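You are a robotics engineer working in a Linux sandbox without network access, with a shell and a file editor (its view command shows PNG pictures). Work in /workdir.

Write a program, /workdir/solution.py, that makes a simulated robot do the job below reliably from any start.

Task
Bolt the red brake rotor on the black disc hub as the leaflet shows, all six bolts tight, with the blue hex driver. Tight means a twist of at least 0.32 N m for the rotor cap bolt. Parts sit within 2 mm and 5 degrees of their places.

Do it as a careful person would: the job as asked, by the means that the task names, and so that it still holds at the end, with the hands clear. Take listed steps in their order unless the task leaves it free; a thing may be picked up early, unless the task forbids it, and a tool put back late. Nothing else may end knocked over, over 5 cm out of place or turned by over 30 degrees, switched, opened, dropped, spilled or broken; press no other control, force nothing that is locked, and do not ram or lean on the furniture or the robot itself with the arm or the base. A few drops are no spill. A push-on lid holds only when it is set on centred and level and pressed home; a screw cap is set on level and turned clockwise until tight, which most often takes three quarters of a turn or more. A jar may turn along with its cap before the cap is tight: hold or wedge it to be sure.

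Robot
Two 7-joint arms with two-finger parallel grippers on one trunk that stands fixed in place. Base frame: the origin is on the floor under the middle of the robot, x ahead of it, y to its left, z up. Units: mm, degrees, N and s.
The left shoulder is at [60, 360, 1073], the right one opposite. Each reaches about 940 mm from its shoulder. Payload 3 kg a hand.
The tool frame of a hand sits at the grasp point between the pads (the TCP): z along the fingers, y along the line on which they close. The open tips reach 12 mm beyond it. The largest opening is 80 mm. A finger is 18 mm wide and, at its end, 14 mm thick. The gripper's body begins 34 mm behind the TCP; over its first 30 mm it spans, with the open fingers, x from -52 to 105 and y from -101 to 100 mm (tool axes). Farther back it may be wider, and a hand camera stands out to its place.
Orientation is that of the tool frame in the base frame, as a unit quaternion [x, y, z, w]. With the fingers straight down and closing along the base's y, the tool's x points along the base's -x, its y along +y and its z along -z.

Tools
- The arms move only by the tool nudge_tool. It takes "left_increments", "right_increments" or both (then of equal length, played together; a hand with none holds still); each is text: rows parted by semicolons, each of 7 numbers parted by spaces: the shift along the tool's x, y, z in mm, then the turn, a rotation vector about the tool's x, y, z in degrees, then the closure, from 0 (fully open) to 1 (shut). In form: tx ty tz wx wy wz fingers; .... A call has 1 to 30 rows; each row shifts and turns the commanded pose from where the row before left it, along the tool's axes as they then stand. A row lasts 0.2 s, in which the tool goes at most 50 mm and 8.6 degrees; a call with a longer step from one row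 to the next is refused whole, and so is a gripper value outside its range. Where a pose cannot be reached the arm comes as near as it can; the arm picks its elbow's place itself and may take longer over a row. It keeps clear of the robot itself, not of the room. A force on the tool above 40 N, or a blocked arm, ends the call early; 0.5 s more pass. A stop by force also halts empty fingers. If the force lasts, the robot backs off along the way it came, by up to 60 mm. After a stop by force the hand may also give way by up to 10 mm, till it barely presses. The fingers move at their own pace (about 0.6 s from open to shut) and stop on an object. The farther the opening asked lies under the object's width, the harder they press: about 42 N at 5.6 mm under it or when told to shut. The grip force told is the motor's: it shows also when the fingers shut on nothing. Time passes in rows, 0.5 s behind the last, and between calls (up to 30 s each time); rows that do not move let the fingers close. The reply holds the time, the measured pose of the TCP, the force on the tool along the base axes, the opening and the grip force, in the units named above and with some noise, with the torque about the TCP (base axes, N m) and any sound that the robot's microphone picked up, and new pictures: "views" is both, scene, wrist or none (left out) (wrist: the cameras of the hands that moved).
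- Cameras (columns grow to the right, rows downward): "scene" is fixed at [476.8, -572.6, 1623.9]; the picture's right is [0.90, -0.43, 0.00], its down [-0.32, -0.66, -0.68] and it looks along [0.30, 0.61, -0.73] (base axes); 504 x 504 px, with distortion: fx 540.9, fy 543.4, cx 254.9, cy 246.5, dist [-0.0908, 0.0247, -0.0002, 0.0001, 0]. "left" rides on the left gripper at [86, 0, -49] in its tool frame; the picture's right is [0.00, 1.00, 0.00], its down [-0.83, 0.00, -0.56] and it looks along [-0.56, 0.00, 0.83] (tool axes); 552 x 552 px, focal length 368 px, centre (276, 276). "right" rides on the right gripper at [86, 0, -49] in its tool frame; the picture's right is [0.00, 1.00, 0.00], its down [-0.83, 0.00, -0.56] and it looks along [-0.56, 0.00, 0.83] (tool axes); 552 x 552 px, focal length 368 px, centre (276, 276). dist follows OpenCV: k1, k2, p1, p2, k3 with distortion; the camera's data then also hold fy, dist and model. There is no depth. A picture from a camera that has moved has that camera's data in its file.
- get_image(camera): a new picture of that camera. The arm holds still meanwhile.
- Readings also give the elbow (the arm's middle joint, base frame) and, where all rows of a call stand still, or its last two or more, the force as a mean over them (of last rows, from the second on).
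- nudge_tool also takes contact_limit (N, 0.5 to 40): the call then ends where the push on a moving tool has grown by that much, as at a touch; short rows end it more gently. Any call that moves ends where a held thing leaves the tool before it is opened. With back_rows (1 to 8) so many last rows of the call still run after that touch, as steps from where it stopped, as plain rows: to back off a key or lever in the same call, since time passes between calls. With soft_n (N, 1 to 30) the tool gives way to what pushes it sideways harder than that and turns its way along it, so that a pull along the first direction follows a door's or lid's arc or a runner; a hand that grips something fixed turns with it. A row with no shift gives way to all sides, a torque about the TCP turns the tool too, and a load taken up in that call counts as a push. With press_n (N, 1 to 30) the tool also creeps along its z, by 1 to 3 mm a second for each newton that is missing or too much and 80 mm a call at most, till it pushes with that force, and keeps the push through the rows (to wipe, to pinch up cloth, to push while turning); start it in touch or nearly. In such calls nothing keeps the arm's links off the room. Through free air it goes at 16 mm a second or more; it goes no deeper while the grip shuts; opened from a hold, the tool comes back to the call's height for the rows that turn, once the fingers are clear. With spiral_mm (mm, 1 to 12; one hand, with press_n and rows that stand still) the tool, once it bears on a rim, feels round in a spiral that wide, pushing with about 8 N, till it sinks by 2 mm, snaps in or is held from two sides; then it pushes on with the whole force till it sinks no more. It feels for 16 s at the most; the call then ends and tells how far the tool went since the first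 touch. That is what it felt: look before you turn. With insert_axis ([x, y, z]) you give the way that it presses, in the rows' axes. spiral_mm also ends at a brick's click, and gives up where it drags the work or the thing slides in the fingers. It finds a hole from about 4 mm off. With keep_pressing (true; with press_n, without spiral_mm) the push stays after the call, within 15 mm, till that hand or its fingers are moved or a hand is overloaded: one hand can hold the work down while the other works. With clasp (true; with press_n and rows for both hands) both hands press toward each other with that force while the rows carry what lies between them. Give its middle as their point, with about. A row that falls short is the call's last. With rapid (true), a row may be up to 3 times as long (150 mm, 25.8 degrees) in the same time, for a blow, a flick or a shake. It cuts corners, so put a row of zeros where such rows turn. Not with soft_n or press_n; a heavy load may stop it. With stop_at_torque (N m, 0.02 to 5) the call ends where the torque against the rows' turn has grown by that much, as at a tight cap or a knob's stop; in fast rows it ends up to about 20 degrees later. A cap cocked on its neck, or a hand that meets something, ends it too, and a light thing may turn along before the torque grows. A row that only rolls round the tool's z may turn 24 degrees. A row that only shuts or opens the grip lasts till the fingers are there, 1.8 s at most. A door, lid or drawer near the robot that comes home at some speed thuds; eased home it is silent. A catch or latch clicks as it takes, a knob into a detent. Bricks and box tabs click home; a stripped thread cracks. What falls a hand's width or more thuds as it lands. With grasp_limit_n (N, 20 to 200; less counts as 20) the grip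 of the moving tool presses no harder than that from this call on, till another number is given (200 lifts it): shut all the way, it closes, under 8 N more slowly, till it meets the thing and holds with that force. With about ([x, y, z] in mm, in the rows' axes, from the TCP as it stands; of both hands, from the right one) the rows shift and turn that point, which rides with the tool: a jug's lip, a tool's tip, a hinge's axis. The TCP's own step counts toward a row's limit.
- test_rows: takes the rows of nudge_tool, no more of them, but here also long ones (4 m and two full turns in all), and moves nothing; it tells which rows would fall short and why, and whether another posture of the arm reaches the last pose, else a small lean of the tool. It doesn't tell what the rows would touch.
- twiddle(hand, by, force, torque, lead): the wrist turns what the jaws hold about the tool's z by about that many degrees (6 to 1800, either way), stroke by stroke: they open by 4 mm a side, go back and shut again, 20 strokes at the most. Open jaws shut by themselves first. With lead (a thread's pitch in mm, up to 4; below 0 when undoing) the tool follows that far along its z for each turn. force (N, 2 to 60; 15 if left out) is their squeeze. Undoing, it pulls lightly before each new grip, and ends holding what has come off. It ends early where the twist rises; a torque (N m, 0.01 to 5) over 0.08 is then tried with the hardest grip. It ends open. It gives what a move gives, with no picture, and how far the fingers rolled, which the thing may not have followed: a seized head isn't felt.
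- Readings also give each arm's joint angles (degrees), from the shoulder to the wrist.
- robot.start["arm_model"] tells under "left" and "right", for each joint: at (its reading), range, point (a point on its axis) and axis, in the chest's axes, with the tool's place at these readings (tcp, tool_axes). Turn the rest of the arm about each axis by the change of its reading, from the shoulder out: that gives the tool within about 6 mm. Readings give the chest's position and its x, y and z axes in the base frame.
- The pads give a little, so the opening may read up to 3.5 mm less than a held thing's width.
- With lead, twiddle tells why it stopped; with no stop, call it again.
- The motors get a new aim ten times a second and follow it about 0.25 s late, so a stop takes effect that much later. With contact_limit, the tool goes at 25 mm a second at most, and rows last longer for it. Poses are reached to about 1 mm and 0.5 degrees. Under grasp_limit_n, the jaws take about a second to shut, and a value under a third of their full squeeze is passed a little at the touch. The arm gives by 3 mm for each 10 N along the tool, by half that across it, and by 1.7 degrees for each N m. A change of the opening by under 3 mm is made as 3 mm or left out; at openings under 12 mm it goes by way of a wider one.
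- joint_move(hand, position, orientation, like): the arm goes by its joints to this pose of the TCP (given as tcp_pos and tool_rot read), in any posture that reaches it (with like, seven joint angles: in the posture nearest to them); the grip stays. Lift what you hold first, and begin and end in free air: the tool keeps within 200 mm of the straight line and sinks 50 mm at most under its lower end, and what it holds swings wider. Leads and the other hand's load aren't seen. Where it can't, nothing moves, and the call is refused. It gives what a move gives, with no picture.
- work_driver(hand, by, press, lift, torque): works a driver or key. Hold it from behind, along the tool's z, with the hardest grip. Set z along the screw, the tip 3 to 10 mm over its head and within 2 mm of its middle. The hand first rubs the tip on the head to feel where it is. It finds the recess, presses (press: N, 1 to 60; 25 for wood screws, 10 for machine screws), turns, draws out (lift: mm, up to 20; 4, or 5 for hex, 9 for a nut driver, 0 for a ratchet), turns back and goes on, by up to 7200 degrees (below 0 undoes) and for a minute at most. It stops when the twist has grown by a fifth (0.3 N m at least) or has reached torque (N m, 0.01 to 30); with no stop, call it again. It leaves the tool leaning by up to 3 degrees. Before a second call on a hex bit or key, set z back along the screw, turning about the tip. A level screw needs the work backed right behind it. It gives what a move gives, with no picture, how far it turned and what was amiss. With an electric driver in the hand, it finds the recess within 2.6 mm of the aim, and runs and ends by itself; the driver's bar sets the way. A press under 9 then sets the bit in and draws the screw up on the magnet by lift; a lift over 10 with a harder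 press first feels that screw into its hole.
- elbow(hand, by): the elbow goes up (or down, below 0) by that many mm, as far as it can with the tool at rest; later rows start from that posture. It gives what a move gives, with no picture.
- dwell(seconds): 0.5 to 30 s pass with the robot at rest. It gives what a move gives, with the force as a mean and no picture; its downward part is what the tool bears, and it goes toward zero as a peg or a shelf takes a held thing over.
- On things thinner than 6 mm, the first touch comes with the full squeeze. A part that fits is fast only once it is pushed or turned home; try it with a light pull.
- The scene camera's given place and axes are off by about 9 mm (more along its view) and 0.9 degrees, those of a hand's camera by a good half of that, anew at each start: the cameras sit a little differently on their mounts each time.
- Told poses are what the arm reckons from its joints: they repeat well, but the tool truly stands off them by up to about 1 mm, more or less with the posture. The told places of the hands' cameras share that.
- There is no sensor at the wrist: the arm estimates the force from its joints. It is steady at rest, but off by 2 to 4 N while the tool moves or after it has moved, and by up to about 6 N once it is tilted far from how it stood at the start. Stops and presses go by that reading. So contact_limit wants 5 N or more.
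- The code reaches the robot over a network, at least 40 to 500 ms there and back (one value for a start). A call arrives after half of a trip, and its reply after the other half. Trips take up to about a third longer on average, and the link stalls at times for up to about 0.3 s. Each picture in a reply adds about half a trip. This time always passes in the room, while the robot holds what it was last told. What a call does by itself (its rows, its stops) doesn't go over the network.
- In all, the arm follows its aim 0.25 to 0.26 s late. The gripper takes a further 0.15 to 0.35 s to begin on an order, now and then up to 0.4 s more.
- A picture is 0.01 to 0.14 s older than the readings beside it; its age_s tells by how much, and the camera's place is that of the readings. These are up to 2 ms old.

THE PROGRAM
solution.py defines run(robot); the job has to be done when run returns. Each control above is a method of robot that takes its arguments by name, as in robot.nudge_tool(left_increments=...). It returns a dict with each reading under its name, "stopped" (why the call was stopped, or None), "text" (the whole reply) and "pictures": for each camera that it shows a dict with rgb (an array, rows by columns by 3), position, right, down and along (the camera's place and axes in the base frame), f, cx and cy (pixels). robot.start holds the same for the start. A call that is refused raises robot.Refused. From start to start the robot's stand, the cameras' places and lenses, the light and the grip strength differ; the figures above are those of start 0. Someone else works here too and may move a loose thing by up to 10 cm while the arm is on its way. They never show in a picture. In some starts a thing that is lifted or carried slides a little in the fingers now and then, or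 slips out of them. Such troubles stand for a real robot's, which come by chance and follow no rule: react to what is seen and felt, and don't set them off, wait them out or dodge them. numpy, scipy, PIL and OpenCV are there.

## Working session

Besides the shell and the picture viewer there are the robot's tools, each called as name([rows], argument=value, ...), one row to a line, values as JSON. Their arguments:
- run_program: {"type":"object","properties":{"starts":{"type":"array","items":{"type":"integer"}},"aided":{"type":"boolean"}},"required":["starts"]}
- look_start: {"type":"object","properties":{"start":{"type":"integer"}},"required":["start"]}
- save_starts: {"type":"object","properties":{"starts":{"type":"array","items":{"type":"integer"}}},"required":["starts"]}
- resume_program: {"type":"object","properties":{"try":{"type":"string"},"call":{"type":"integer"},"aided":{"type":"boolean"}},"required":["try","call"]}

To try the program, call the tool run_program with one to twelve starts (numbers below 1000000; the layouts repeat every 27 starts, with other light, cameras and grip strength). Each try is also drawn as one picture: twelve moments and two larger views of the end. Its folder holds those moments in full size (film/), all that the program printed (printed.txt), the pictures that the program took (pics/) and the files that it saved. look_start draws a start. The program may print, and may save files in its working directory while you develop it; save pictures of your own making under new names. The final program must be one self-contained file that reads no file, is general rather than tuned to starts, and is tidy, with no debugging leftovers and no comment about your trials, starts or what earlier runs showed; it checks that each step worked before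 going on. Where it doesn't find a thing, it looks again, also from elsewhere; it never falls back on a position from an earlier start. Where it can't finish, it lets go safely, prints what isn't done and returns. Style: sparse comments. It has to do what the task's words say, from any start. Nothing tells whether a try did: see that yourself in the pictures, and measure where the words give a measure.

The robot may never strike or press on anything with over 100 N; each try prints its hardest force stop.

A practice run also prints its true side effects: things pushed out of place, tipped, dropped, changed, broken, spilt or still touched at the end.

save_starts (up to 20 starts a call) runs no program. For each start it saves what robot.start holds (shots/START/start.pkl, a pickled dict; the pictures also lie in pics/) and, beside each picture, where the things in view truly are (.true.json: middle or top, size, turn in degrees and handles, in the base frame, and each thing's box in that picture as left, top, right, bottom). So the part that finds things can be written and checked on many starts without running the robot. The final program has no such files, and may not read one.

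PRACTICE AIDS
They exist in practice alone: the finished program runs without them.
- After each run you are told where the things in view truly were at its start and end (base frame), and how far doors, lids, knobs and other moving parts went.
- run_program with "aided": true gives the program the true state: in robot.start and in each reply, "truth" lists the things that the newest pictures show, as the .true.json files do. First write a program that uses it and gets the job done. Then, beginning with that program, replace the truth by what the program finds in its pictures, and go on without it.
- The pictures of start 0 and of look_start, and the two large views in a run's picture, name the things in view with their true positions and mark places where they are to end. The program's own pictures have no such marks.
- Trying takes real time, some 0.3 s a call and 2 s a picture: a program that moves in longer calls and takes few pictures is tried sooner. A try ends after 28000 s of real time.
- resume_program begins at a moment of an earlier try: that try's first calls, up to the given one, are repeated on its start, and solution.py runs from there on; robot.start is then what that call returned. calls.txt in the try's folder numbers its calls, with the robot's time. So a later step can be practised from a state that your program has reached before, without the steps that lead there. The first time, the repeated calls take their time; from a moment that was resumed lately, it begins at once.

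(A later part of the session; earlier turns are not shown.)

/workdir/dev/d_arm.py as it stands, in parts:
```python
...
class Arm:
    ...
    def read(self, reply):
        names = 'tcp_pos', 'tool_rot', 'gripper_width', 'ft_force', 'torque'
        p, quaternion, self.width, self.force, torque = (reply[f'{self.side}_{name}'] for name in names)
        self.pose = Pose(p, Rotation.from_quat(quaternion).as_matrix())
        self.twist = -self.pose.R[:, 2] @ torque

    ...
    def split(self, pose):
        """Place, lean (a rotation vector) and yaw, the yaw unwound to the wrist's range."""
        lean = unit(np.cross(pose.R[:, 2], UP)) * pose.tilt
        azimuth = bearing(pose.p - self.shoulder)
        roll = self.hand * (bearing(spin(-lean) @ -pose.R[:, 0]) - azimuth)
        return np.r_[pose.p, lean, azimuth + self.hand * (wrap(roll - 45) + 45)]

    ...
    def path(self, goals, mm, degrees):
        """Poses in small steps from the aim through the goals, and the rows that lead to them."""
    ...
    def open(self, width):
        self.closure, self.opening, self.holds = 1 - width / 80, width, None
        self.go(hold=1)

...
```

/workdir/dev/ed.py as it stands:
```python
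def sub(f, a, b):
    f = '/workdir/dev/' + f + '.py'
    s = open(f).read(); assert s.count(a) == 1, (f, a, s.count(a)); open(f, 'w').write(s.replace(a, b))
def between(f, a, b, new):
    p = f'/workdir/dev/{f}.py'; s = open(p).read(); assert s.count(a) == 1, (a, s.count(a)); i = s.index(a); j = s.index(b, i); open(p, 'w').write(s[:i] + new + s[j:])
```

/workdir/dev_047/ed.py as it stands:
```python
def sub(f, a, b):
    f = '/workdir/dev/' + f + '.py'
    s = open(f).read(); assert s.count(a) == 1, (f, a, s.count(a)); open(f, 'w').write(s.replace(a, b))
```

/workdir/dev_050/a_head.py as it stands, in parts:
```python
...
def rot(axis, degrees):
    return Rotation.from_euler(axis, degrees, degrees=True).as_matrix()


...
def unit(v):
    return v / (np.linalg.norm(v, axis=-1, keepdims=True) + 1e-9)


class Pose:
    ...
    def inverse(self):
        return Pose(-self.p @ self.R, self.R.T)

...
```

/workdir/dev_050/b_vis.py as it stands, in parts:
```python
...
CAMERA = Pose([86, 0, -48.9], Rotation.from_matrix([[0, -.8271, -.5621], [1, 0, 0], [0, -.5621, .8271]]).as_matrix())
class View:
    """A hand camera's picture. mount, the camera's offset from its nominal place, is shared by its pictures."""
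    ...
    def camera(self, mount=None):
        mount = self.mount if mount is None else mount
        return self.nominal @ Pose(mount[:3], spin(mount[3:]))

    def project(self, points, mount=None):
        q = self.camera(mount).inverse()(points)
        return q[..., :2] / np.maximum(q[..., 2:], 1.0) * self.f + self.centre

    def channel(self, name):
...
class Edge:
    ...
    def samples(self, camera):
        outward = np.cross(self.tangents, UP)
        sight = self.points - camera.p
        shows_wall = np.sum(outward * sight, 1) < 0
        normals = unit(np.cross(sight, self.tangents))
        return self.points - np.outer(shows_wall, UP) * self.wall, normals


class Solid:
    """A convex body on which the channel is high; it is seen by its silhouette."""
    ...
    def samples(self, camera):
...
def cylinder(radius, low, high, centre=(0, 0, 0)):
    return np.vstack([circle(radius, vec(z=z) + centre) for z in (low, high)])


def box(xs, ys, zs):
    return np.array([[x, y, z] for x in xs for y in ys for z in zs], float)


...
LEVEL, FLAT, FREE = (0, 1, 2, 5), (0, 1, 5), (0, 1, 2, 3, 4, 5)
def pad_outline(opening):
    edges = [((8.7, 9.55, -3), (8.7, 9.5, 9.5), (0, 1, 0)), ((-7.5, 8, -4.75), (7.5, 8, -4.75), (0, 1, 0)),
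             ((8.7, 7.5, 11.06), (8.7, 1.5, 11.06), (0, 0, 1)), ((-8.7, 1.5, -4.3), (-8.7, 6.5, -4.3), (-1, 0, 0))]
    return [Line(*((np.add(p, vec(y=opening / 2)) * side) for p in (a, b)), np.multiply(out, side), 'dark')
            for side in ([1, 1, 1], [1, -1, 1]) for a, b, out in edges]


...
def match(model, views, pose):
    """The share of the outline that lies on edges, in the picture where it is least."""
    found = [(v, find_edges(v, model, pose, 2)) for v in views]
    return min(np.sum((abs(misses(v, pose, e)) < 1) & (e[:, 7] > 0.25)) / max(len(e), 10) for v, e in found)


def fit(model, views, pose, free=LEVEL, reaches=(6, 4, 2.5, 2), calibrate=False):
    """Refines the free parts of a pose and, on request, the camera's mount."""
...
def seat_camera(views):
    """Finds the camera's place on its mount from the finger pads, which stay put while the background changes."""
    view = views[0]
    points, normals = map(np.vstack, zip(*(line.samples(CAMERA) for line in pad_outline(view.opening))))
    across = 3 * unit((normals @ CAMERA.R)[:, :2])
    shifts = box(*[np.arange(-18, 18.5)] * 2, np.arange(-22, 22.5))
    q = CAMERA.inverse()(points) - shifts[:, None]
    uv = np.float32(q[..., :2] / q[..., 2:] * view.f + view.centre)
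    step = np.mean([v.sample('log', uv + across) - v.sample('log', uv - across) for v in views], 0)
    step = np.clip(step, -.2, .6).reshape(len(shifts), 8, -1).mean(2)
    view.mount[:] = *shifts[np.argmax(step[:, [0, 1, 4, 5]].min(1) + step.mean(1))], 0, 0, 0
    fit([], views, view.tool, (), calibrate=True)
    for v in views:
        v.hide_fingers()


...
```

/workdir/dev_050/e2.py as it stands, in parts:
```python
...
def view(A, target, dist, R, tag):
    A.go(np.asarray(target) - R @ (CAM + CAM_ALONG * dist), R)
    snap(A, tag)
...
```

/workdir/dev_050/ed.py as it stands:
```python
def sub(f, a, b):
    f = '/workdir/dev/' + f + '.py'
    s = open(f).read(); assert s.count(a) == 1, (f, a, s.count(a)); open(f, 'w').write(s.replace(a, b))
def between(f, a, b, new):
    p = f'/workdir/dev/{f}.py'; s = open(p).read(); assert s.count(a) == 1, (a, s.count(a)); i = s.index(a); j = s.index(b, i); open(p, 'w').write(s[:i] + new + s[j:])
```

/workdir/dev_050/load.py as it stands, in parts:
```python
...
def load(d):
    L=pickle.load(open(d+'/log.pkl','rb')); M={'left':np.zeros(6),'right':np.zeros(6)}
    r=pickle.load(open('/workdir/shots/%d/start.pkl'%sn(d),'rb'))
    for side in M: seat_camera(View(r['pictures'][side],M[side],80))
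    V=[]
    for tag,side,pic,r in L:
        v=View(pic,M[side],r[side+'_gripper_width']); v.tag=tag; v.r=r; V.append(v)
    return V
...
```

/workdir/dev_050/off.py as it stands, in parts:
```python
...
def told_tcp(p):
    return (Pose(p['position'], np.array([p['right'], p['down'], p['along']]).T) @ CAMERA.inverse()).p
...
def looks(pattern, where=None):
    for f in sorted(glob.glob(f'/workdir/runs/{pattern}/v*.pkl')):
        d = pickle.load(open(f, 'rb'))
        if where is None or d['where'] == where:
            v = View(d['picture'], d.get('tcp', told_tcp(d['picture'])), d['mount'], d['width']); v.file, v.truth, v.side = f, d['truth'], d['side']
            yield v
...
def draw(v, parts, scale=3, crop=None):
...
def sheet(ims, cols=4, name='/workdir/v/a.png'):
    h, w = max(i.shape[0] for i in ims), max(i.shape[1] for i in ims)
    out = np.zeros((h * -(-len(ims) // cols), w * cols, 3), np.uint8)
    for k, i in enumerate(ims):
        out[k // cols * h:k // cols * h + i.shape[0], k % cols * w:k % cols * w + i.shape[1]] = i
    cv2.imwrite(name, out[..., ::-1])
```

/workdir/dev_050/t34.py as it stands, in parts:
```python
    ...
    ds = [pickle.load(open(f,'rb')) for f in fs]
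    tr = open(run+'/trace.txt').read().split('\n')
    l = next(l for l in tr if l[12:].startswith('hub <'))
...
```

View /workdir/v/a.png

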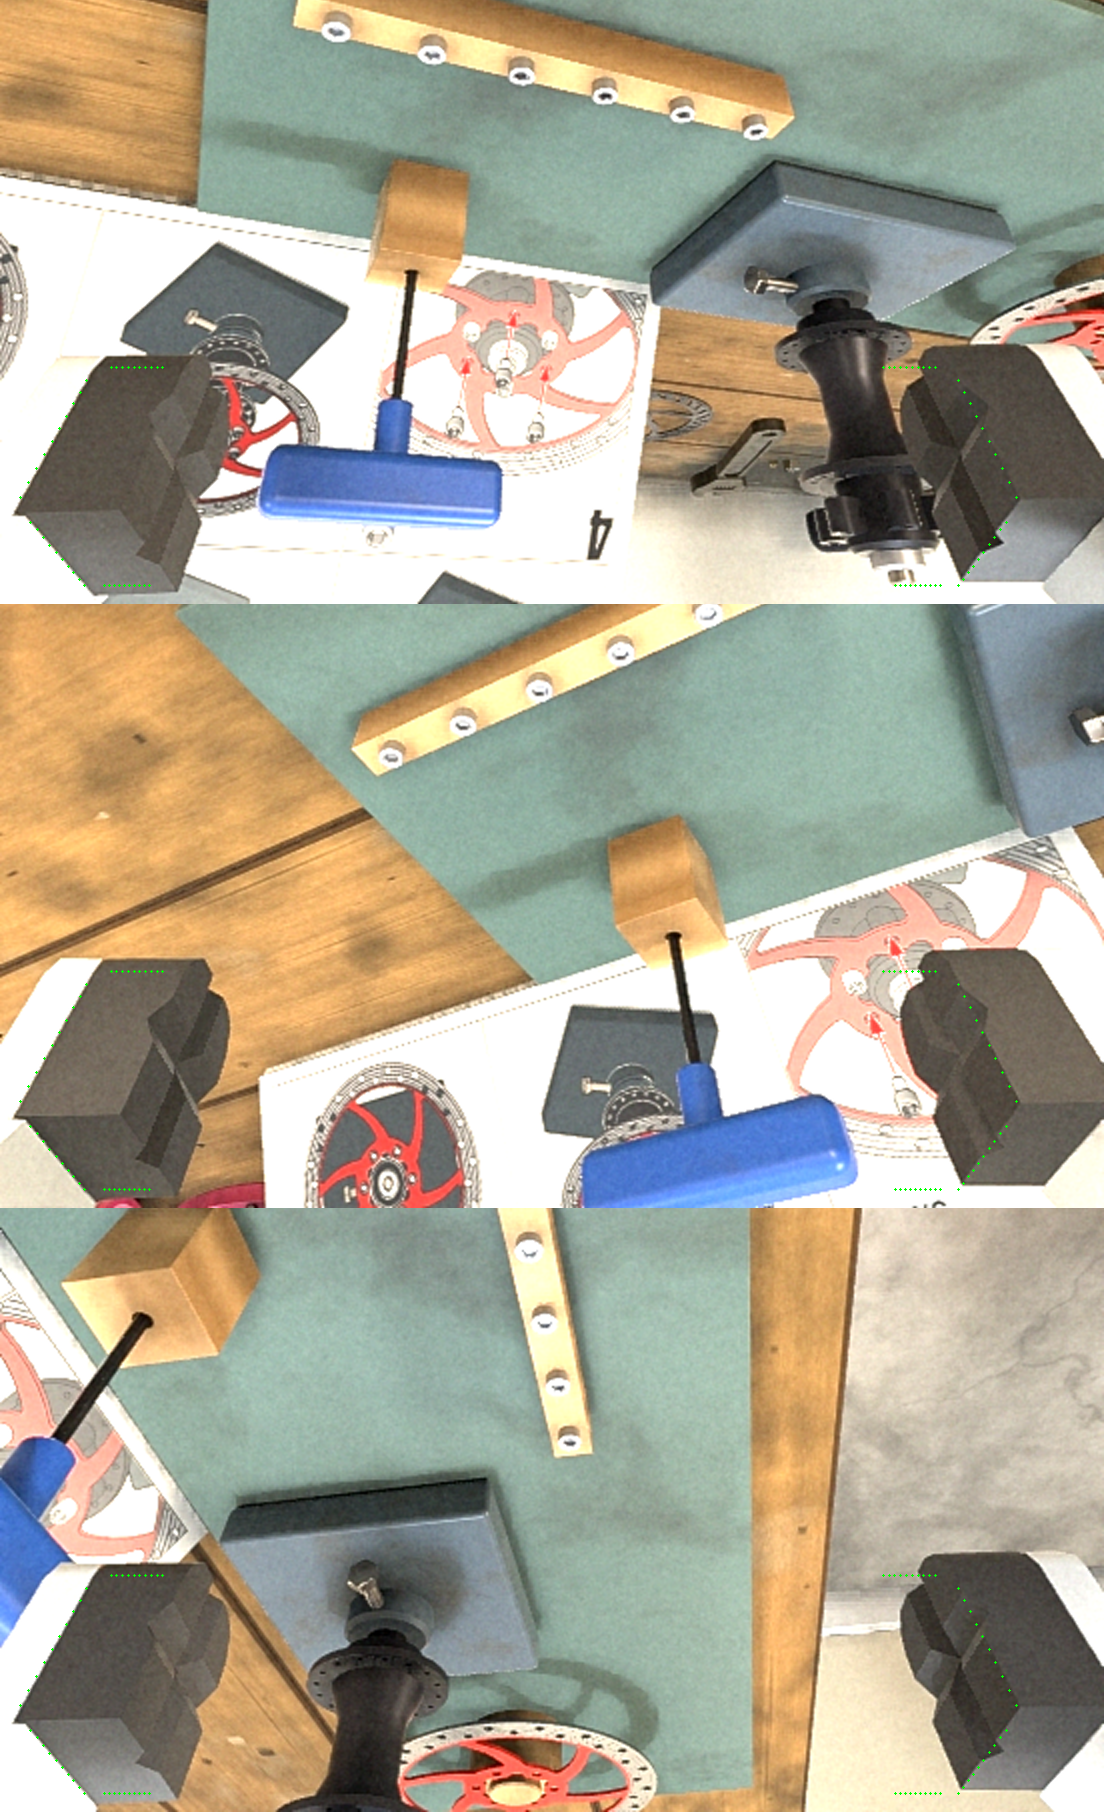

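```bash
cd /workdir; cat > /tmp/e.py <<'E'
exec(open('/workdir/dev/ed.py').read())
sub('b_vis', '''    step = np.clip(step, -.2, .6).reshape(len(shifts), 8, -1).mean(2)
''', '''    step = np.where(abs(uv - view.centre).max(2) < view.centre[0] - 4, np.clip(step, -.2, .6), .3)
    step = step.reshape(len(shifts), 8, -1).mean(2)
''')
E
python3 /tmp/e.py
cat > dev/t60.py <<'E'
exec(open('/workdir/dev/off.py').read())
import os
for d in sorted(glob.glob('runs/05[01]_start*') + glob.glob('runs/046_start*') + glob.glob('runs/042_start*') + glob.glob('runs/039_start15*') + glob.glob('runs/037_start*')):
    out = [d[5:]]
    for side in ('left', 'right'):
        vs = []
        for f in sorted(glob.glob(d + '/v*.pkl'))[:16]:
            x = pickle.load(open(f, 'rb'))
            if x['side'] == side: vs.append(x)
        k = next((i for i, x in enumerate(vs) if x['mount'].any() and np.any(x['mount'][3:] != 0) and abs(x['mount'][3:]).max() > 0.02), None)
        if k is None or k < 3: continue
        m = np.zeros(6)
        views = [View(x['picture'], x.get('tcp', told_tcp(x['picture'])), m, x['width']) for x in vs[k - 3:k]]
        seat_camera(views)
        out += [vs[k]['mount'][:3], 'd %.1f' % np.linalg.norm(m[:3] - vs[k]['mount'][:3])]
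    print(*out, flush=True)
E
python3 dev/t60.py
```

```text
037_start140 [ 4.14 -0.25  6.25] d 2.0
037_start141 [2.36 1.96 9.55] d 0.8 [ 0.79 -0.15  6.26] d 1.7
037_start142 [-4.45 -8.35 -6.02] d 1.0 [-0.85 -4.15 -3.14] d 0.5
037_start143 [ -6.43  -3.53 -17.81] d 8.4 [ 2.83 -2.94 -6.79] d 1.1
037_start144 [ 3.34 -0.36  0.14] d 1.1 [ 2.16 -2.17 -4.62] d 0.8
037_start145 [-2.14 -3.23 -0.92] d 0.7 [ 3.1  -1.02  9.46] d 0.4
037_start146 [ 3.08 -5.47  5.66] d 0.1 [-1.63 -0.17 11.22] d 1.0
037_start147 [ 0.95 -2.81 -2.48] d 0.6 [-0.47  0.29 -1.63] d 0.5
039_start150
039_start151
039_start152
039_start153
039_start154
039_start155
039_start156
039_start157
039_start158
039_start159
042_start150 [-3.41 -5.33 -6.93] d 12.4
042_start151 [-0.85 -1.05 -3.74] d 1.0 [0.43 5.29 2.97] d 0.5
042_start152 [-1.44 -0.96 -3.97] d 0.6 [ 1.47  2.02 -0.6 ] d 0.5
042_start153 [-3.75 -4.05 -5.11] d 1.3 [-5.36  3.32  7.55] d 0.5
042_start154 [-2.9   1.15  7.91] d 0.2 [-4.1  -0.58  1.09] d 0.3
042_start155 [ 0.53 -5.93  0.27] d 0.7 [4.99 1.49 1.84] d 1.4
042_start156 [ 2.09 -5.09  8.41] d 0.2 [0.89 1.34 1.32] d 0.7
042_start157 [2.73 4.04 2.13] d 0.4 [-0.69  0.1  -1.93] d 0.2
042_start158 [ 3.47 -2.77 -6.26] d 0.9 [-1.27 -5.48  0.06] d 0.7
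042_start159 [-1.17  3.02  4.75] d 0.5 [-0.04 -4.02  8.08] d 0.4
046_start160 [ 0.56 -3.06 -1.55] d 1.0 [ 3.23 -1.52 -4.92] d 0.3
046_start161 [-2.12  1.39  1.15] d 1.1 [1.61 5.28 2.24] d 1.1
046_start162 [-2.18  0.23 10.87] d 0.7 [  5.25  -2.45 -11.59] d 0.7
046_start163 [ 0.42 -4.36  0.47] d 1.1 [-3.26  2.23  0.75] d 0.3
046_start164 [-1.08 -0.33  0.93] d 1.0 [ 0.29 -3.54 -8.  ] d 1.6
046_start165 [2.89 0.09 4.6 ] d 0.4 [ 3.74 -2.22  2.31] d 0.1
046_start166 [ 5.65 -0.72 -8.83] d 2.2 [3.65 3.23 4.23] d 0.2
046_start167 [-0.53  0.73 -6.25] d 0.6 [ 0.92  0.97 -4.23] d 1.1
046_start168 [-3.78  3.24  1.43] d 0.1 [-7.71 -0.21 -0.23] d 1.4
046_start169 [4.61 0.4  4.4 ] d 1.2 [ 1.37 -3.74 -4.85] d 0.9
046_start170 [-3.47 -2.32  3.01] d 0.7 [1.18 5.43 6.72] d 23.0
046_start171 [ 1.48 -4.68  9.46] d 1.5 [-0.6   0.39  5.06] d 0.8
050_start172 [ 1.77 -1.86  4.55] d 1.2
050_start173 [-3.65  0.52 -2.85] d 0.9
051_start174 [ 6.71 -6.29  8.72] d 11.7
051_start175 [ -0.84   0.78 -11.39] d 1.7
051_start176 [-0.3  -1.88  9.02] d 0.7
051_start177 [-1.31 -3.08  9.  ] d 0.7
051_start178 [ 5.53 -3.36 11.43] d 0.8
051_start179 [ 1.16 -5.59 10.88] d 1.1
051_start180 [-2.11  1.65  5.48] d 0.4
051_start181 [ 0.85 -1.5   5.89] d 1.2
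051_start182 [ 2.63  5.07 -6.54] d 0.6
051_start183 [-6.26 -3.06 -1.75] d 1.0
051_start184 [ 3.35 -7.11  6.24] d 0.9
051_start185 [-1.36  4.4  -0.64] d 0.7
```

```bash
cd /workdir; cat > dev/t61.py <<'E'
exec(open('/workdir/dev/off.py').read())
import os
if not os.path.exists('/tmp/calsets.pkl'):
    sets = []
    for d in sorted(glob.glob('runs/05[01]_start*') + glob.glob('runs/046_start*') + glob.glob('runs/042_start*') + glob.glob('runs/039_start15*') + glob.glob('runs/037_start*') + glob.glob('runs/03[23]_start*')):
        for side in ('left', 'right'):
            vs = [x for f in sorted(glob.glob(d + '/v*.pkl'))[:16] if (x := pickle.load(open(f, 'rb')))['side'] == side]
            k = next((i for i, x in enumerate(vs) if abs(x['mount'][3:]).max() > 0.02), None)
            if k is None: continue
            if side == 'left' and k < 3: continue
            if k < 3: continue
            sets.append((d[5:] + side[0], vs[k]['mount'], [{q: x[q] for q in x if q != 'truth'} for x in vs[k - 3:k]]))
    pickle.dump(sets, open('/tmp/calsets.pkl', 'wb'))
sets = pickle.load(open('/tmp/calsets.pkl', 'rb'))
shifts = box(*[np.arange(-18, 18.5)] * 2, np.arange(-22, 22.5))
def scores(views):
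    view = views[0]
    points, normals = map(np.vstack, zip(*(line.samples(CAMERA) for line in pad_outline(view.opening))))
    n = unit((normals @ CAMERA.R)[:, :2])
    q = CAMERA.inverse()(points) - shifts[:, None]
    uv = np.float32(q[..., :2] / q[..., 2:] * view.f + view.centre)
    inside = abs(uv - view.centre).max(2) < view.centre[0] - 4
    def S(im, k): 
        p = np.float32(uv + k * n); return np.vstack([cv2.remap(im, p[i:i+30000, :, 0], p[i:i+30000, :, 1], cv2.INTER_LINEAR, borderMode=cv2.BORDER_REPLICATE) for i in range(0, len(p), 30000)])
    mean, top = np.mean([v.channel('log') for v in views], 0), np.max([v.channel('log') for v in views], 0)
    out = {}
    def comb(step): 
        step = step.reshape(len(shifts), 8, -1).mean(2); return step[:, [0, 1, 4, 5]].min(1) + step.mean(1), step.mean(1)
    a, b = S(mean, 3) - S(mean, -3), S(top, 3) - S(top, -3)
    out['old'] = comb(np.where(inside, np.clip(a, -.2, .6), -.2))[0]
    out['mean0'], out['mean0m'] = comb(np.clip(a, -.2, 1.0) * inside)
    out['top'], out['topm'] = comb(np.clip(b, -.2, 1.0) * inside)
    out['topb'], out['topbm'] = comb(np.where(inside, np.clip(b, -.2, 1.0), .3))
    out['sq'], out['sqm'] = comb(np.where(inside, np.clip(b - .2, 0, .8), .15))
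    return out
res = {}
for name, m, xs in sets:
    views = [View(x['picture'], x.get('tcp', told_tcp(x['picture'])), np.zeros(6), x['width']) for x in xs]
    sc = scores(views)
    ref = shifts[np.argmax(sc['topm'])]
    if np.linalg.norm(ref - m[:3]) > 4: print(name, 'stored', m[:3], 'topm', ref)
    else: ref = m[:3]
    near = np.linalg.norm((shifts - ref) * [1, 1, .6], axis=1) < 4
    for k, s in sc.items():
        res.setdefault(k, []).append((s[~near].max() / s[near].max(), name))
print(len(sets))
for k, r in res.items(): print(k, ['%.2f %s' % x for x in sorted(r)[::-1][:6]])
E
python3 dev/t61.py
```

```text
037_start143l stored [ -6.43  -3.53 -17.81] topm [ -2.  -1. -11.]
042_start150r stored [-3.41 -5.33 -6.93] topm [-12.   0.   1.]
051_start174r stored [ 6.71 -6.29  8.72] topm [-1. -2. 14.]
119
old ['1.02 051_start174r', '0.66 032_start117l', '0.61 051_start178r', '0.60 042_start150r', '0.56 046_start170r', '0.54 032_start112l']
mean0 ['0.86 051_start174r', '0.68 046_start170r', '0.62 032_start117l', '0.60 042_start150r', '0.54 032_start112l', '0.52 046_start163r']
mean0m ['0.76 033_start131r', '0.76 042_start150r', '0.74 051_start174r', '0.74 032_start117l', '0.72 033_start133r', '0.71 033_start132l']
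top ['1.05 051_start174r', '0.69 046_start170r', '0.67 046_start163r', '0.59 033_start133r', '0.58 032_start116r', '0.58 042_start150r']
topm ['0.81 033_start133r', '0.80 042_start150r', '0.75 051_start174r', '0.74 033_start123r', '0.72 033_start129r', '0.71 046_start166l']
topb ['1.12 051_start174r', '0.86 046_start170r', '0.81 033_start133r', '0.74 046_start163r', '0.70 042_start150r', '0.69 033_start129r']
topbm ['0.94 051_start174r', '0.81 033_start133r', '0.80 033_start129r', '0.78 042_start150r', '0.78 032_start117l', '0.74 033_start123r']
sq ['1.04 051_start174r', '0.76 033_start133r', '0.76 046_start170r', '0.72 046_start163r', '0.67 032_start117l', '0.66 037_start145r']
sqm ['0.85 042_start150r', '0.83 051_start174r', '0.78 046_start164r', '0.76 032_start117l', '0.76 033_start133r', '0.75 033_start129r']
```

```bash
cd /workdir; cat > /tmp/e.py <<'E'
exec(open('/workdir/dev/ed.py').read())
between('b_vis', "    step = np.where(abs(uv", "    fit([], views", '''    step = np.clip(step, -.2, 1) * (abs(uv - view.centre).max(2) < view.centre[0] - 4)
    step = step.reshape(len(shifts), 8, -1).mean(2)
    view.mount[:] = *shifts[np.argmax(step[:, [0, 1, 4, 5]].min(1) + 2 * step.mean(1))], 0, 0, 0
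''')
E
python3 /tmp/e.py
cat > dev/t62.py <<'E'
exec(open('/workdir/dev/off.py').read())
for name, m0, xs in pickle.load(open('/tmp/calsets.pkl', 'rb')):
    m = np.zeros(6)
    views = [View(x['picture'], x.get('tcp', told_tcp(x['picture'])), m, x['width']) for x in xs]
    seat_camera(views)
    if np.linalg.norm(m[:3] - m0[:3]) > 2.5: print(name, m0, m)
E
python3 dev/t62.py
cat > /tmp/a.py <<'E'
exec(open('/workdir/dev/off.py').read())
ims = []
for s in (175, 176, 178, 180, 181, 184):
    vs = list(looks(f'051_start{s}', 'look_at'))
    ims += [vs[-4].rgb.astype(np.uint8), vs[-2].rgb.astype(np.uint8)]
sheet([cv2.resize(i, None, fx=.75, fy=.75, interpolation=cv2.INTER_AREA) for i in ims], 4)
E
python3 /tmp/a.py
```

```text
037_start143l [ -6.43  -3.53 -17.81   0.25   1.03  -1.17] [ -1.86  -1.23 -11.09  -0.     0.     0.  ]
042_start150r [-3.41 -5.33 -6.93 -0.47 -1.91  0.56] [-11.57  -0.52   1.02   0.    -0.    -0.01]
051_start174r [ 6.71 -6.29  8.72 -0.31 -1.33  1.16] [-1.06 -0.59 15.52 -0.    0.    0.  ]
```

View /workdir/v/a.png

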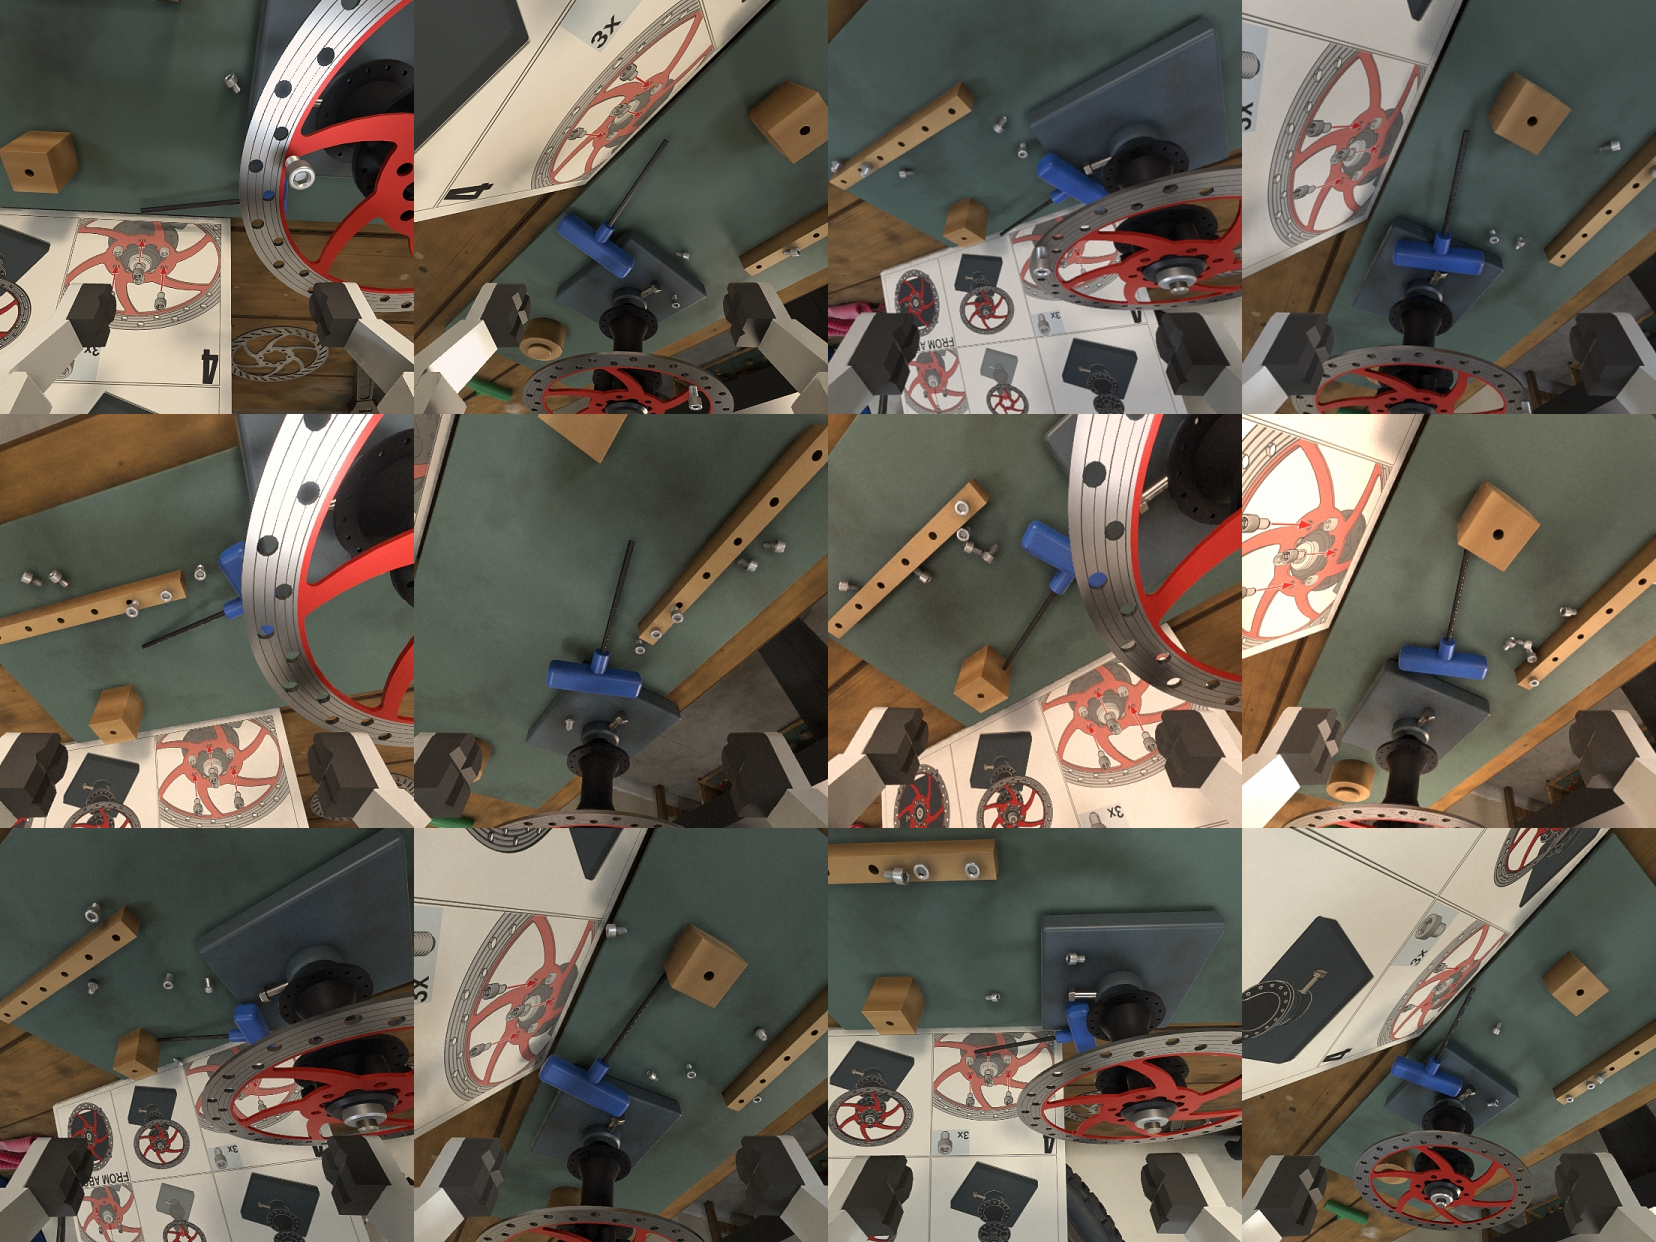

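```bash
cd /workdir; cat > dev/t63.py <<'E'
exec(open('/workdir/dev/off.py').read())
import os
sets = []
for d in sorted(glob.glob('runs/051_start*')):
    lines = open(d + '/trace.txt').read().split('\n')
    vs = {int(v.file[-7:-4]): v for v in looks(d[5:])}
    cur = None
    for l in lines:
        if 'LIES' in l:
            w = l[12:].replace('[', ' ').replace(']', ' ').split()
            cur = dict(start=d[-3:], centre=np.array(w[1:4], float), tilt=float(w[5]), r=float(w[7]), views=[]); sets.append(cur)
        elif '===== end' in l: cur = None
        elif cur and ' look ' in l and 'no look' not in l:
            cur['views'].append(vs[int(l[12:].split()[1])].file)
pickle.dump(sets, open('/tmp/boltsets.pkl', 'wb'))
def view_of(f):
    d = pickle.load(open(f, 'rb')); return View(d['picture'], d['tcp'], d['mount'], d['width'])
ims = []
for k, s in enumerate(sets):
    print(k, s['start'], s['centre'], s['tilt'], 'r%.0f' % s['r'], len(s['views']), end=' | ')
    if len(s['views']) == 4 and s['centre'][2] != 825 and k % 2 == 0:
        for f in s['views']:
            im = draw(view_of(f), [], 2, (s['centre'], 34)).copy(); cv2.putText(im, '%d t%d' % (k, s['tilt']), (2, 12), 0, .45, (255, 255, 0)); ims.append(im)
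sheet(ims[:96], 12)
E
python3 dev/t63.py
```

```text
0 175 [666.   5. 835.] 0.0 r48 4 | 1 175 [ 640. -111.  830.] 59.0 r163 4 | 2 175 [692. -31. 812.] 75.0 r74 4 | 3 175 [ 665. -189.  812.] 75.0 r234 4 | 4 175 [694. -19. 939.] 0.0 r62 4 | 5 175 [ 654. -209.  812.] 75.0 r255 4 | 6 176 [675. -79. 939.] 0.0 r78 4 | 7 176 [ 675. -115.  812.] 75.0 r104 4 | 8 176 [ 672. -227.  812.] 75.0 r207 4 | 9 176 [ 639. -230.  833.] 180.0 r222 4 | 10 176 [ 704. -114.  815.] 0.0 r90 4 | 11 176 [ 629. -270.  815.] 180.0 r263 4 | 12 177 [ 740. -130.  825.] 0.0 r134 4 | 13 177 [ 655. -148.  803.] 75.0 r158 4 | 14 177 [729. -92. 812.] 75.0 r95 4 | 15 177 [719. -99. 812.] 75.0 r100 4 | 16 177 [ 655. -179.  803.] 75.0 r187 4 | 17 177 [ 719. -130.  812.] 75.0 r131 4 | 18 178 [690. -80. 825.] 0.0 r134 4 | 19 178 [ 691. -104.  833.] 0.0 r158 4 | 20 178 [708.  37. 832.] 75.0 r51 4 | 21 178 [ 665. -156.  812.] 75.0 r207 4 | 22 178 [685. -54. 815.] 0.0 r108 4 | 23 178 [ 659. -175.  812.] 75.0 r226 4 | 24 179 [590. -80. 825.] 0.0 r138 4 | 25 179 [ 590. -108.  825.] 0.0 r159 4 | 26 179 [627. -66. 815.] 0.0 r104 4 | 27 179 [636. -29. 936.] 75.0 r69 4 | 28 179 [ 619. -133.  815.] 0.0 r166 4 | 29 179 [ 564. -219.  812.] 75.0 r268 4 | 30 180 [640. -80. 825.] 0.0 r133 4 | 31 180 [ 664. -100.  812.] 75.0 r144 4 | 32 180 [652. -95. 815.] 0.0 r142 4 | 33 180 [ 654. -144.  812.] 75.0 r189 4 | 34 180 [673. -92. 812.] 75.0 r134 4 | 35 180 [ 627. -196.  812.] 75.0 r246 4 | 36 181 [ 623. -135.  815.] 0.0 r154 4 | 37 181 [ 806. -211.  812.] 75.0 r194 4 | 38 181 [686.  45. 815.] 180.0 r90 4 | 39 181 [ 666. -191.  815.] 180.0 r175 4 | 40 181 [ 695. -133.  815.] 0.0 r110 4 | 41 181 [ 720. -110.  812.] 75.0 r81 4 | 42 182 [ 740. -130.  825.] 0.0 r137 4 | 43 182 [ 740. -158.  825.] 0.0 r164 4 | 44 182 [ 739. -185.  825.]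 0.0 r191 4 | 45 182 [ 740. -214.  825.] 0.0 r220 4 | 46 182 [ 735. -194.  830.] 75.0 r199 4 | 47 182 [ 741. -270.  825.] 0.0 r275 4 | 48 183 [646.  27. 939.] 0.0 r28 4 | 49 183 [680.  22. 939.] 0.0 r36 4 | 50 183 [ 642. -101.  812.] 75.0 r154 4 | 51 183 [ 689. -164.  825.] 0.0 r218 4 | 52 183 [681. -18. 815.] 0.0 r73 4 | 53 183 [ 689. -220.  825.] 0.0 r273 4 | 54 184 [ 640. -130.  825.] 0.0 r138 4 | 55 184 [ 640. -158.  825.] 0.0 r159 4 | 56 184 [ 642. -174.  830.] 75.0 r171 4 | 57 184 [701. -67. 832.] 75.0 r50 4 | 58 184 [ 759. -138.  812.] 75.0 r110 4 | 59 184 [ 640. -270.  825.] 0.0 r258 4 | 60 185 [ 726. -106.  815.] 0.0 r108 4 | 61 185 [716. -71. 812.] 75.0 r72 4 | 62 185 [722. -67. 939.] 0.0 r69 4 | 63 185 [711. -90. 815.] 0.0 r91 4 | 64 185 [ 652. -125.  803.] 75.0 r138 4 | 65 185 [ 728. -175.  815.] 0.0 r177 4 | 
```

View /workdir/v/a.png

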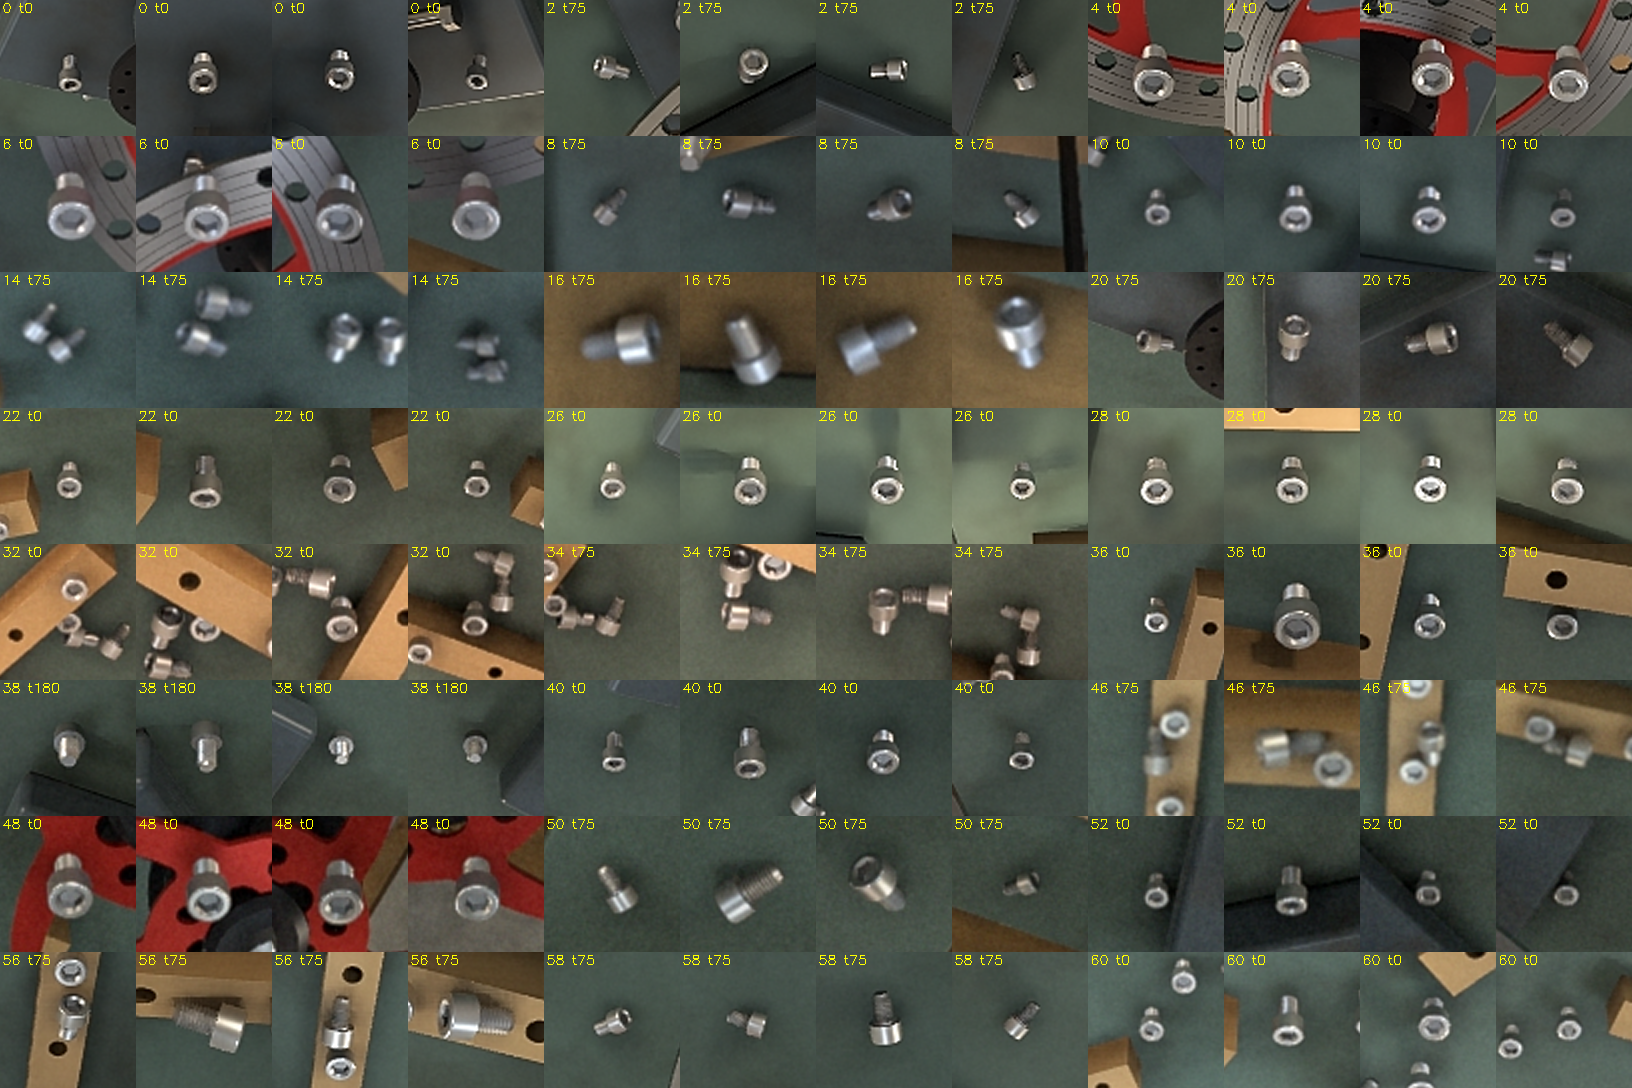

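```bash
cd /workdir; cat > dev/t64.py <<'E'
exec(open('/workdir/dev/off.py').read())
import time
sets = pickle.load(open('/tmp/boltsets.pkl', 'rb'))
def view_of(f):
    d = pickle.load(open(f, 'rb')); v = View(d['picture'], d['tcp'], d['mount'], d['width'])
    rgb = cv2.GaussianBlur(v.rgb, (0, 0), 0.7)
    back = cv2.medianBlur(np.uint8(v.rgb), 61).astype(np.float32)
    d = np.log(rgb + 10) - np.log(back + 10)
    m = d.mean(2)
    chroma = np.linalg.norm(d - m[..., None], axis=2)
    v.cache['odd'] = 100 * np.tanh(np.maximum(m, -0.4 * m) * 2 + 5 * chroma)
    return v
BOLT = [Solid(cylinder(4, 1.5, 6.5), 'odd', 1), Solid(cylinder(2.3, -6.5, -1), 'odd', 1)]
def score(views, pose):
    s = 0
    for v in views:
        img = np.zeros((552, 552), np.uint8)
        for piece in BOLT:
            cv2.fillConvexPoly(img, cv2.convexHull(np.int32(v.project(pose(piece.points)) * 8)), 1, shift=3)
        s += (v.channel('odd')[img > 0] - 40).sum() * (np.linalg.norm(v.camera().p - pose.p) / v.f) ** 2 / 100
    return s / len(views)
if __name__ == '__main__':
    rng = np.random.default_rng(0); ims = []
    for k, s in enumerate(sets):
        if s['centre'][2] == 825: continue
        views = [view_of(f) for f in s['views']]
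        t = time.time()
        p = s['centre'] + rng.uniform(-1.5, 1.5, 3)
        seeds = [Pose(p), Pose(p, rot('x', 180))] + [Pose(p, rot('z', a) @ rot('y', 75)) for a in range(0, 360, 45)]
        poses = [fit(BOLT, views, g, (0, 1, 2) if i < 2 else LEVEL, (5, 3, 2)) for i, g in enumerate(seeds)]
        sc = [score(views, q) for q in poses]; b = poses[int(np.argmax(sc))]
        tilt = np.degrees(np.arccos(b.R[2, 2]))
        print(k, s['tilt'], '%.0f' % tilt, b.p - s['centre'], np.array([sc[0], sc[1], max(sc[2:])]), '%.2f' % match(BOLT, views, b), 'BAD' * int(abs(tilt - s['tilt']) > 20), '%.1fs' % (time.time() - t))
        if k % 2 == 0:
            for v in views:
                v.rgb = np.dstack([v.cache['odd'] * 2.5] * 3); ims.append(draw(v, [(BOLT, b)], 2, (s['centre'], 34)))
    sheet(ims[:96], 12)
E
python3 dev/t64.py
```

```text
0 0.0 0 [ 0.3  -0.7   0.39] [27.52 22.06 17.37] 0.62  0.5s
1 59.0 75 [-1.69 -0.58  0.54] [27.1  29.82 37.56] 0.12  0.5s
2 75.0 75 [-0.39 -0.01  0.11] [20.83 23.46 30.67] 0.57  0.5s
3 75.0 75 [-0.36 -0.87 -0.51] [ 2.04  6.96 25.39] 0.70  0.5s
4 0.0 75 [ 1.69 -0.83  0.66] [28.43 27.42 28.97] 0.23 BAD 0.5s
5 75.0 75 [-0.24  0.28  2.84] [20.85 10.6  28.57] 0.23  0.5s
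6 0.0 0 [ 0.04  0.15 -1.17] [30.43 23.09 21.78] 0.27  0.5s
7 75.0 75 [-0.32  0.53  0.33] [21.6  20.03 28.31] 0.60  0.5s
8 75.0 75 [-0.67  0.63  0.33] [ 9.4  12.14 23.94] 0.57  0.5s
9 180.0 75 [ 3.1   2.25 -0.84] [39.56 40.42 43.01] 0.17 BAD 0.5s
10 0.0 0 [-0.29  0.38  0.41] [31.38 24.51 18.91] 0.55  0.5s
11 180.0 0 [ 0.65  0.39 -1.83] [34.86 30.1  34.62] 0.22 BAD 0.5s
13 75.0 75 [ 0.36 -0.55  0.56] [39.76 36.45 47.24] 0.48  0.5s
14 75.0 75 [ 0.05 -0.04  0.93] [23.1 20.5 27.9] 0.48  0.5s
15 75.0 75 [-0.3  -0.65  0.26] [23.72 20.52 27.14] 0.53  0.5s
16 75.0 75 [ 0.58 -0.16  0.31] [33.95 31.74 45.46] 0.38  0.5s
17 75.0 75 [0.12 0.1  0.59] [16.83 13.41 26.83] 0.55  0.5s
19 0.0 75 [-0.61  2.02 -3.96] [32.53 32.03 38.21] 0.07 BAD 0.5s
20 75.0 75 [ 0.09 -0.01  0.22] [19.45 18.88 30.02] 0.58  0.5s
21 75.0 75 [ 0.07  0.31 -0.2 ] [19.32 12.   32.03] 0.60  0.5s
22 0.0 0 [0.26 0.19 0.14] [25.87 15.07 18.85] 0.58  0.5s
23 75.0 75 [ 0.64  0.05 -0.32] [18.92 17.97 28.87] 0.57  0.5s
26 0.0 0 [-0.28  0.    0.19] [21.69 15.98  8.88] 0.72  0.5s
27 75.0 75 [-1.19  1.28  2.15] [21.96 16.45 22.95] 0.18  0.5s
28 0.0 0 [-0.24 -0.42 -0.03] [24.32 17.81 12.03] 0.62  0.5s
29 75.0 75 [ 0.47 -0.02 -0.32] [ 7.67 14.08 27.98] 0.38  0.5s
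31 75.0 75 [-0.    0.23  0.52] [11.6  10.14 29.24] 0.37  0.5s
32 0.0 75 [-0.9  -0.83  0.17] [25.55 22.72 28.37] 0.27 BAD 0.5s
33 75.0 75 [-0.59  1.51  1.5 ] [14.68 10.45 17.02] 0.23  0.5s
34 75.0 75 [0.39 0.09 0.74] [21.3  21.6  25.57] 0.50  0.5s
35 75.0 75 [-0.18  0.94 -0.13] [20.95 15.28 25.64] 0.48  0.5s
36 0.0 75 [2.7  1.06 2.88] [28.24 28.11 29.92] 0.23 BAD 0.5s
37 75.0 75 [-0.02 -0.07 -0.36] [20.14 20.13 25.09] 0.47  0.5s
38 180.0 180 [-0.15  0.63 -0.28] [28.44 29.95 24.75] 0.62  0.5s
39 180.0 180 [-0.14  0.04 -0.44] [30.19 30.61 24.19] 0.60  0.5s
40 0.0 0 [ 0.25 -0.07  0.35] [29.39 21.76 16.62] 0.58  0.5s
41 75.0 75 [-0.47  0.37  0.29] [19.92 18.52 29.76] 0.53  0.5s
46 75.0 75 [-0.21 -0.23 -0.95] [18.63 22.17 35.39] 0.33  0.5s
48 0.0 0 [ 0.08  0.6  -0.35] [48.27 44.73 45.86] 0.43  0.4s
49 0.0 75 [-1.1   0.55 -0.3 ] [42.76 40.41 43.86] 0.07 BAD 0.5s
50 75.0 75 [0.11 0.5  0.58] [14.48 17.64 26.2 ] 0.50  0.5s
52 0.0 0 [ 0.58 -0.22  0.86] [31.08 24.47 25.64] 0.58  0.4s
56 75.0 75 [ 0.18 -0.68  0.23] [30.9  28.06 36.67] 0.13  0.5s
57 75.0 75 [ 0.4  -0.71  0.11] [11.88 15.49 27.56] 0.58  0.5s
58 75.0 75 [ 0.72 -1.32  0.22] [25.1  21.48 30.62] 0.73  0.5s
60 0.0 0 [ 0.   -1.65 -0.37] [29.24 22.26 20.67] 0.62  0.5s
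61 75.0 75 [ 0.32 -1.05 -0.51] [21.67 22.75 31.61] 0.58  0.5s
62 0.0 75 [-0.74  1.57 -0.66] [25.22 20.26 27.75] 0.20 BAD 0.5s
63 0.0 0 [ 0.35 -0.98 -0.35] [28.35 18.45 15.15] 0.57  0.5s
64 75.0 75 [-0.52 -1.49 -0.33] [37.6  37.17 46.87] 0.45  0.5s
65 0.0 0 [-0.05 -0.87 -1.03] [28.44 13.94 26.66] 0.33  0.5s
```

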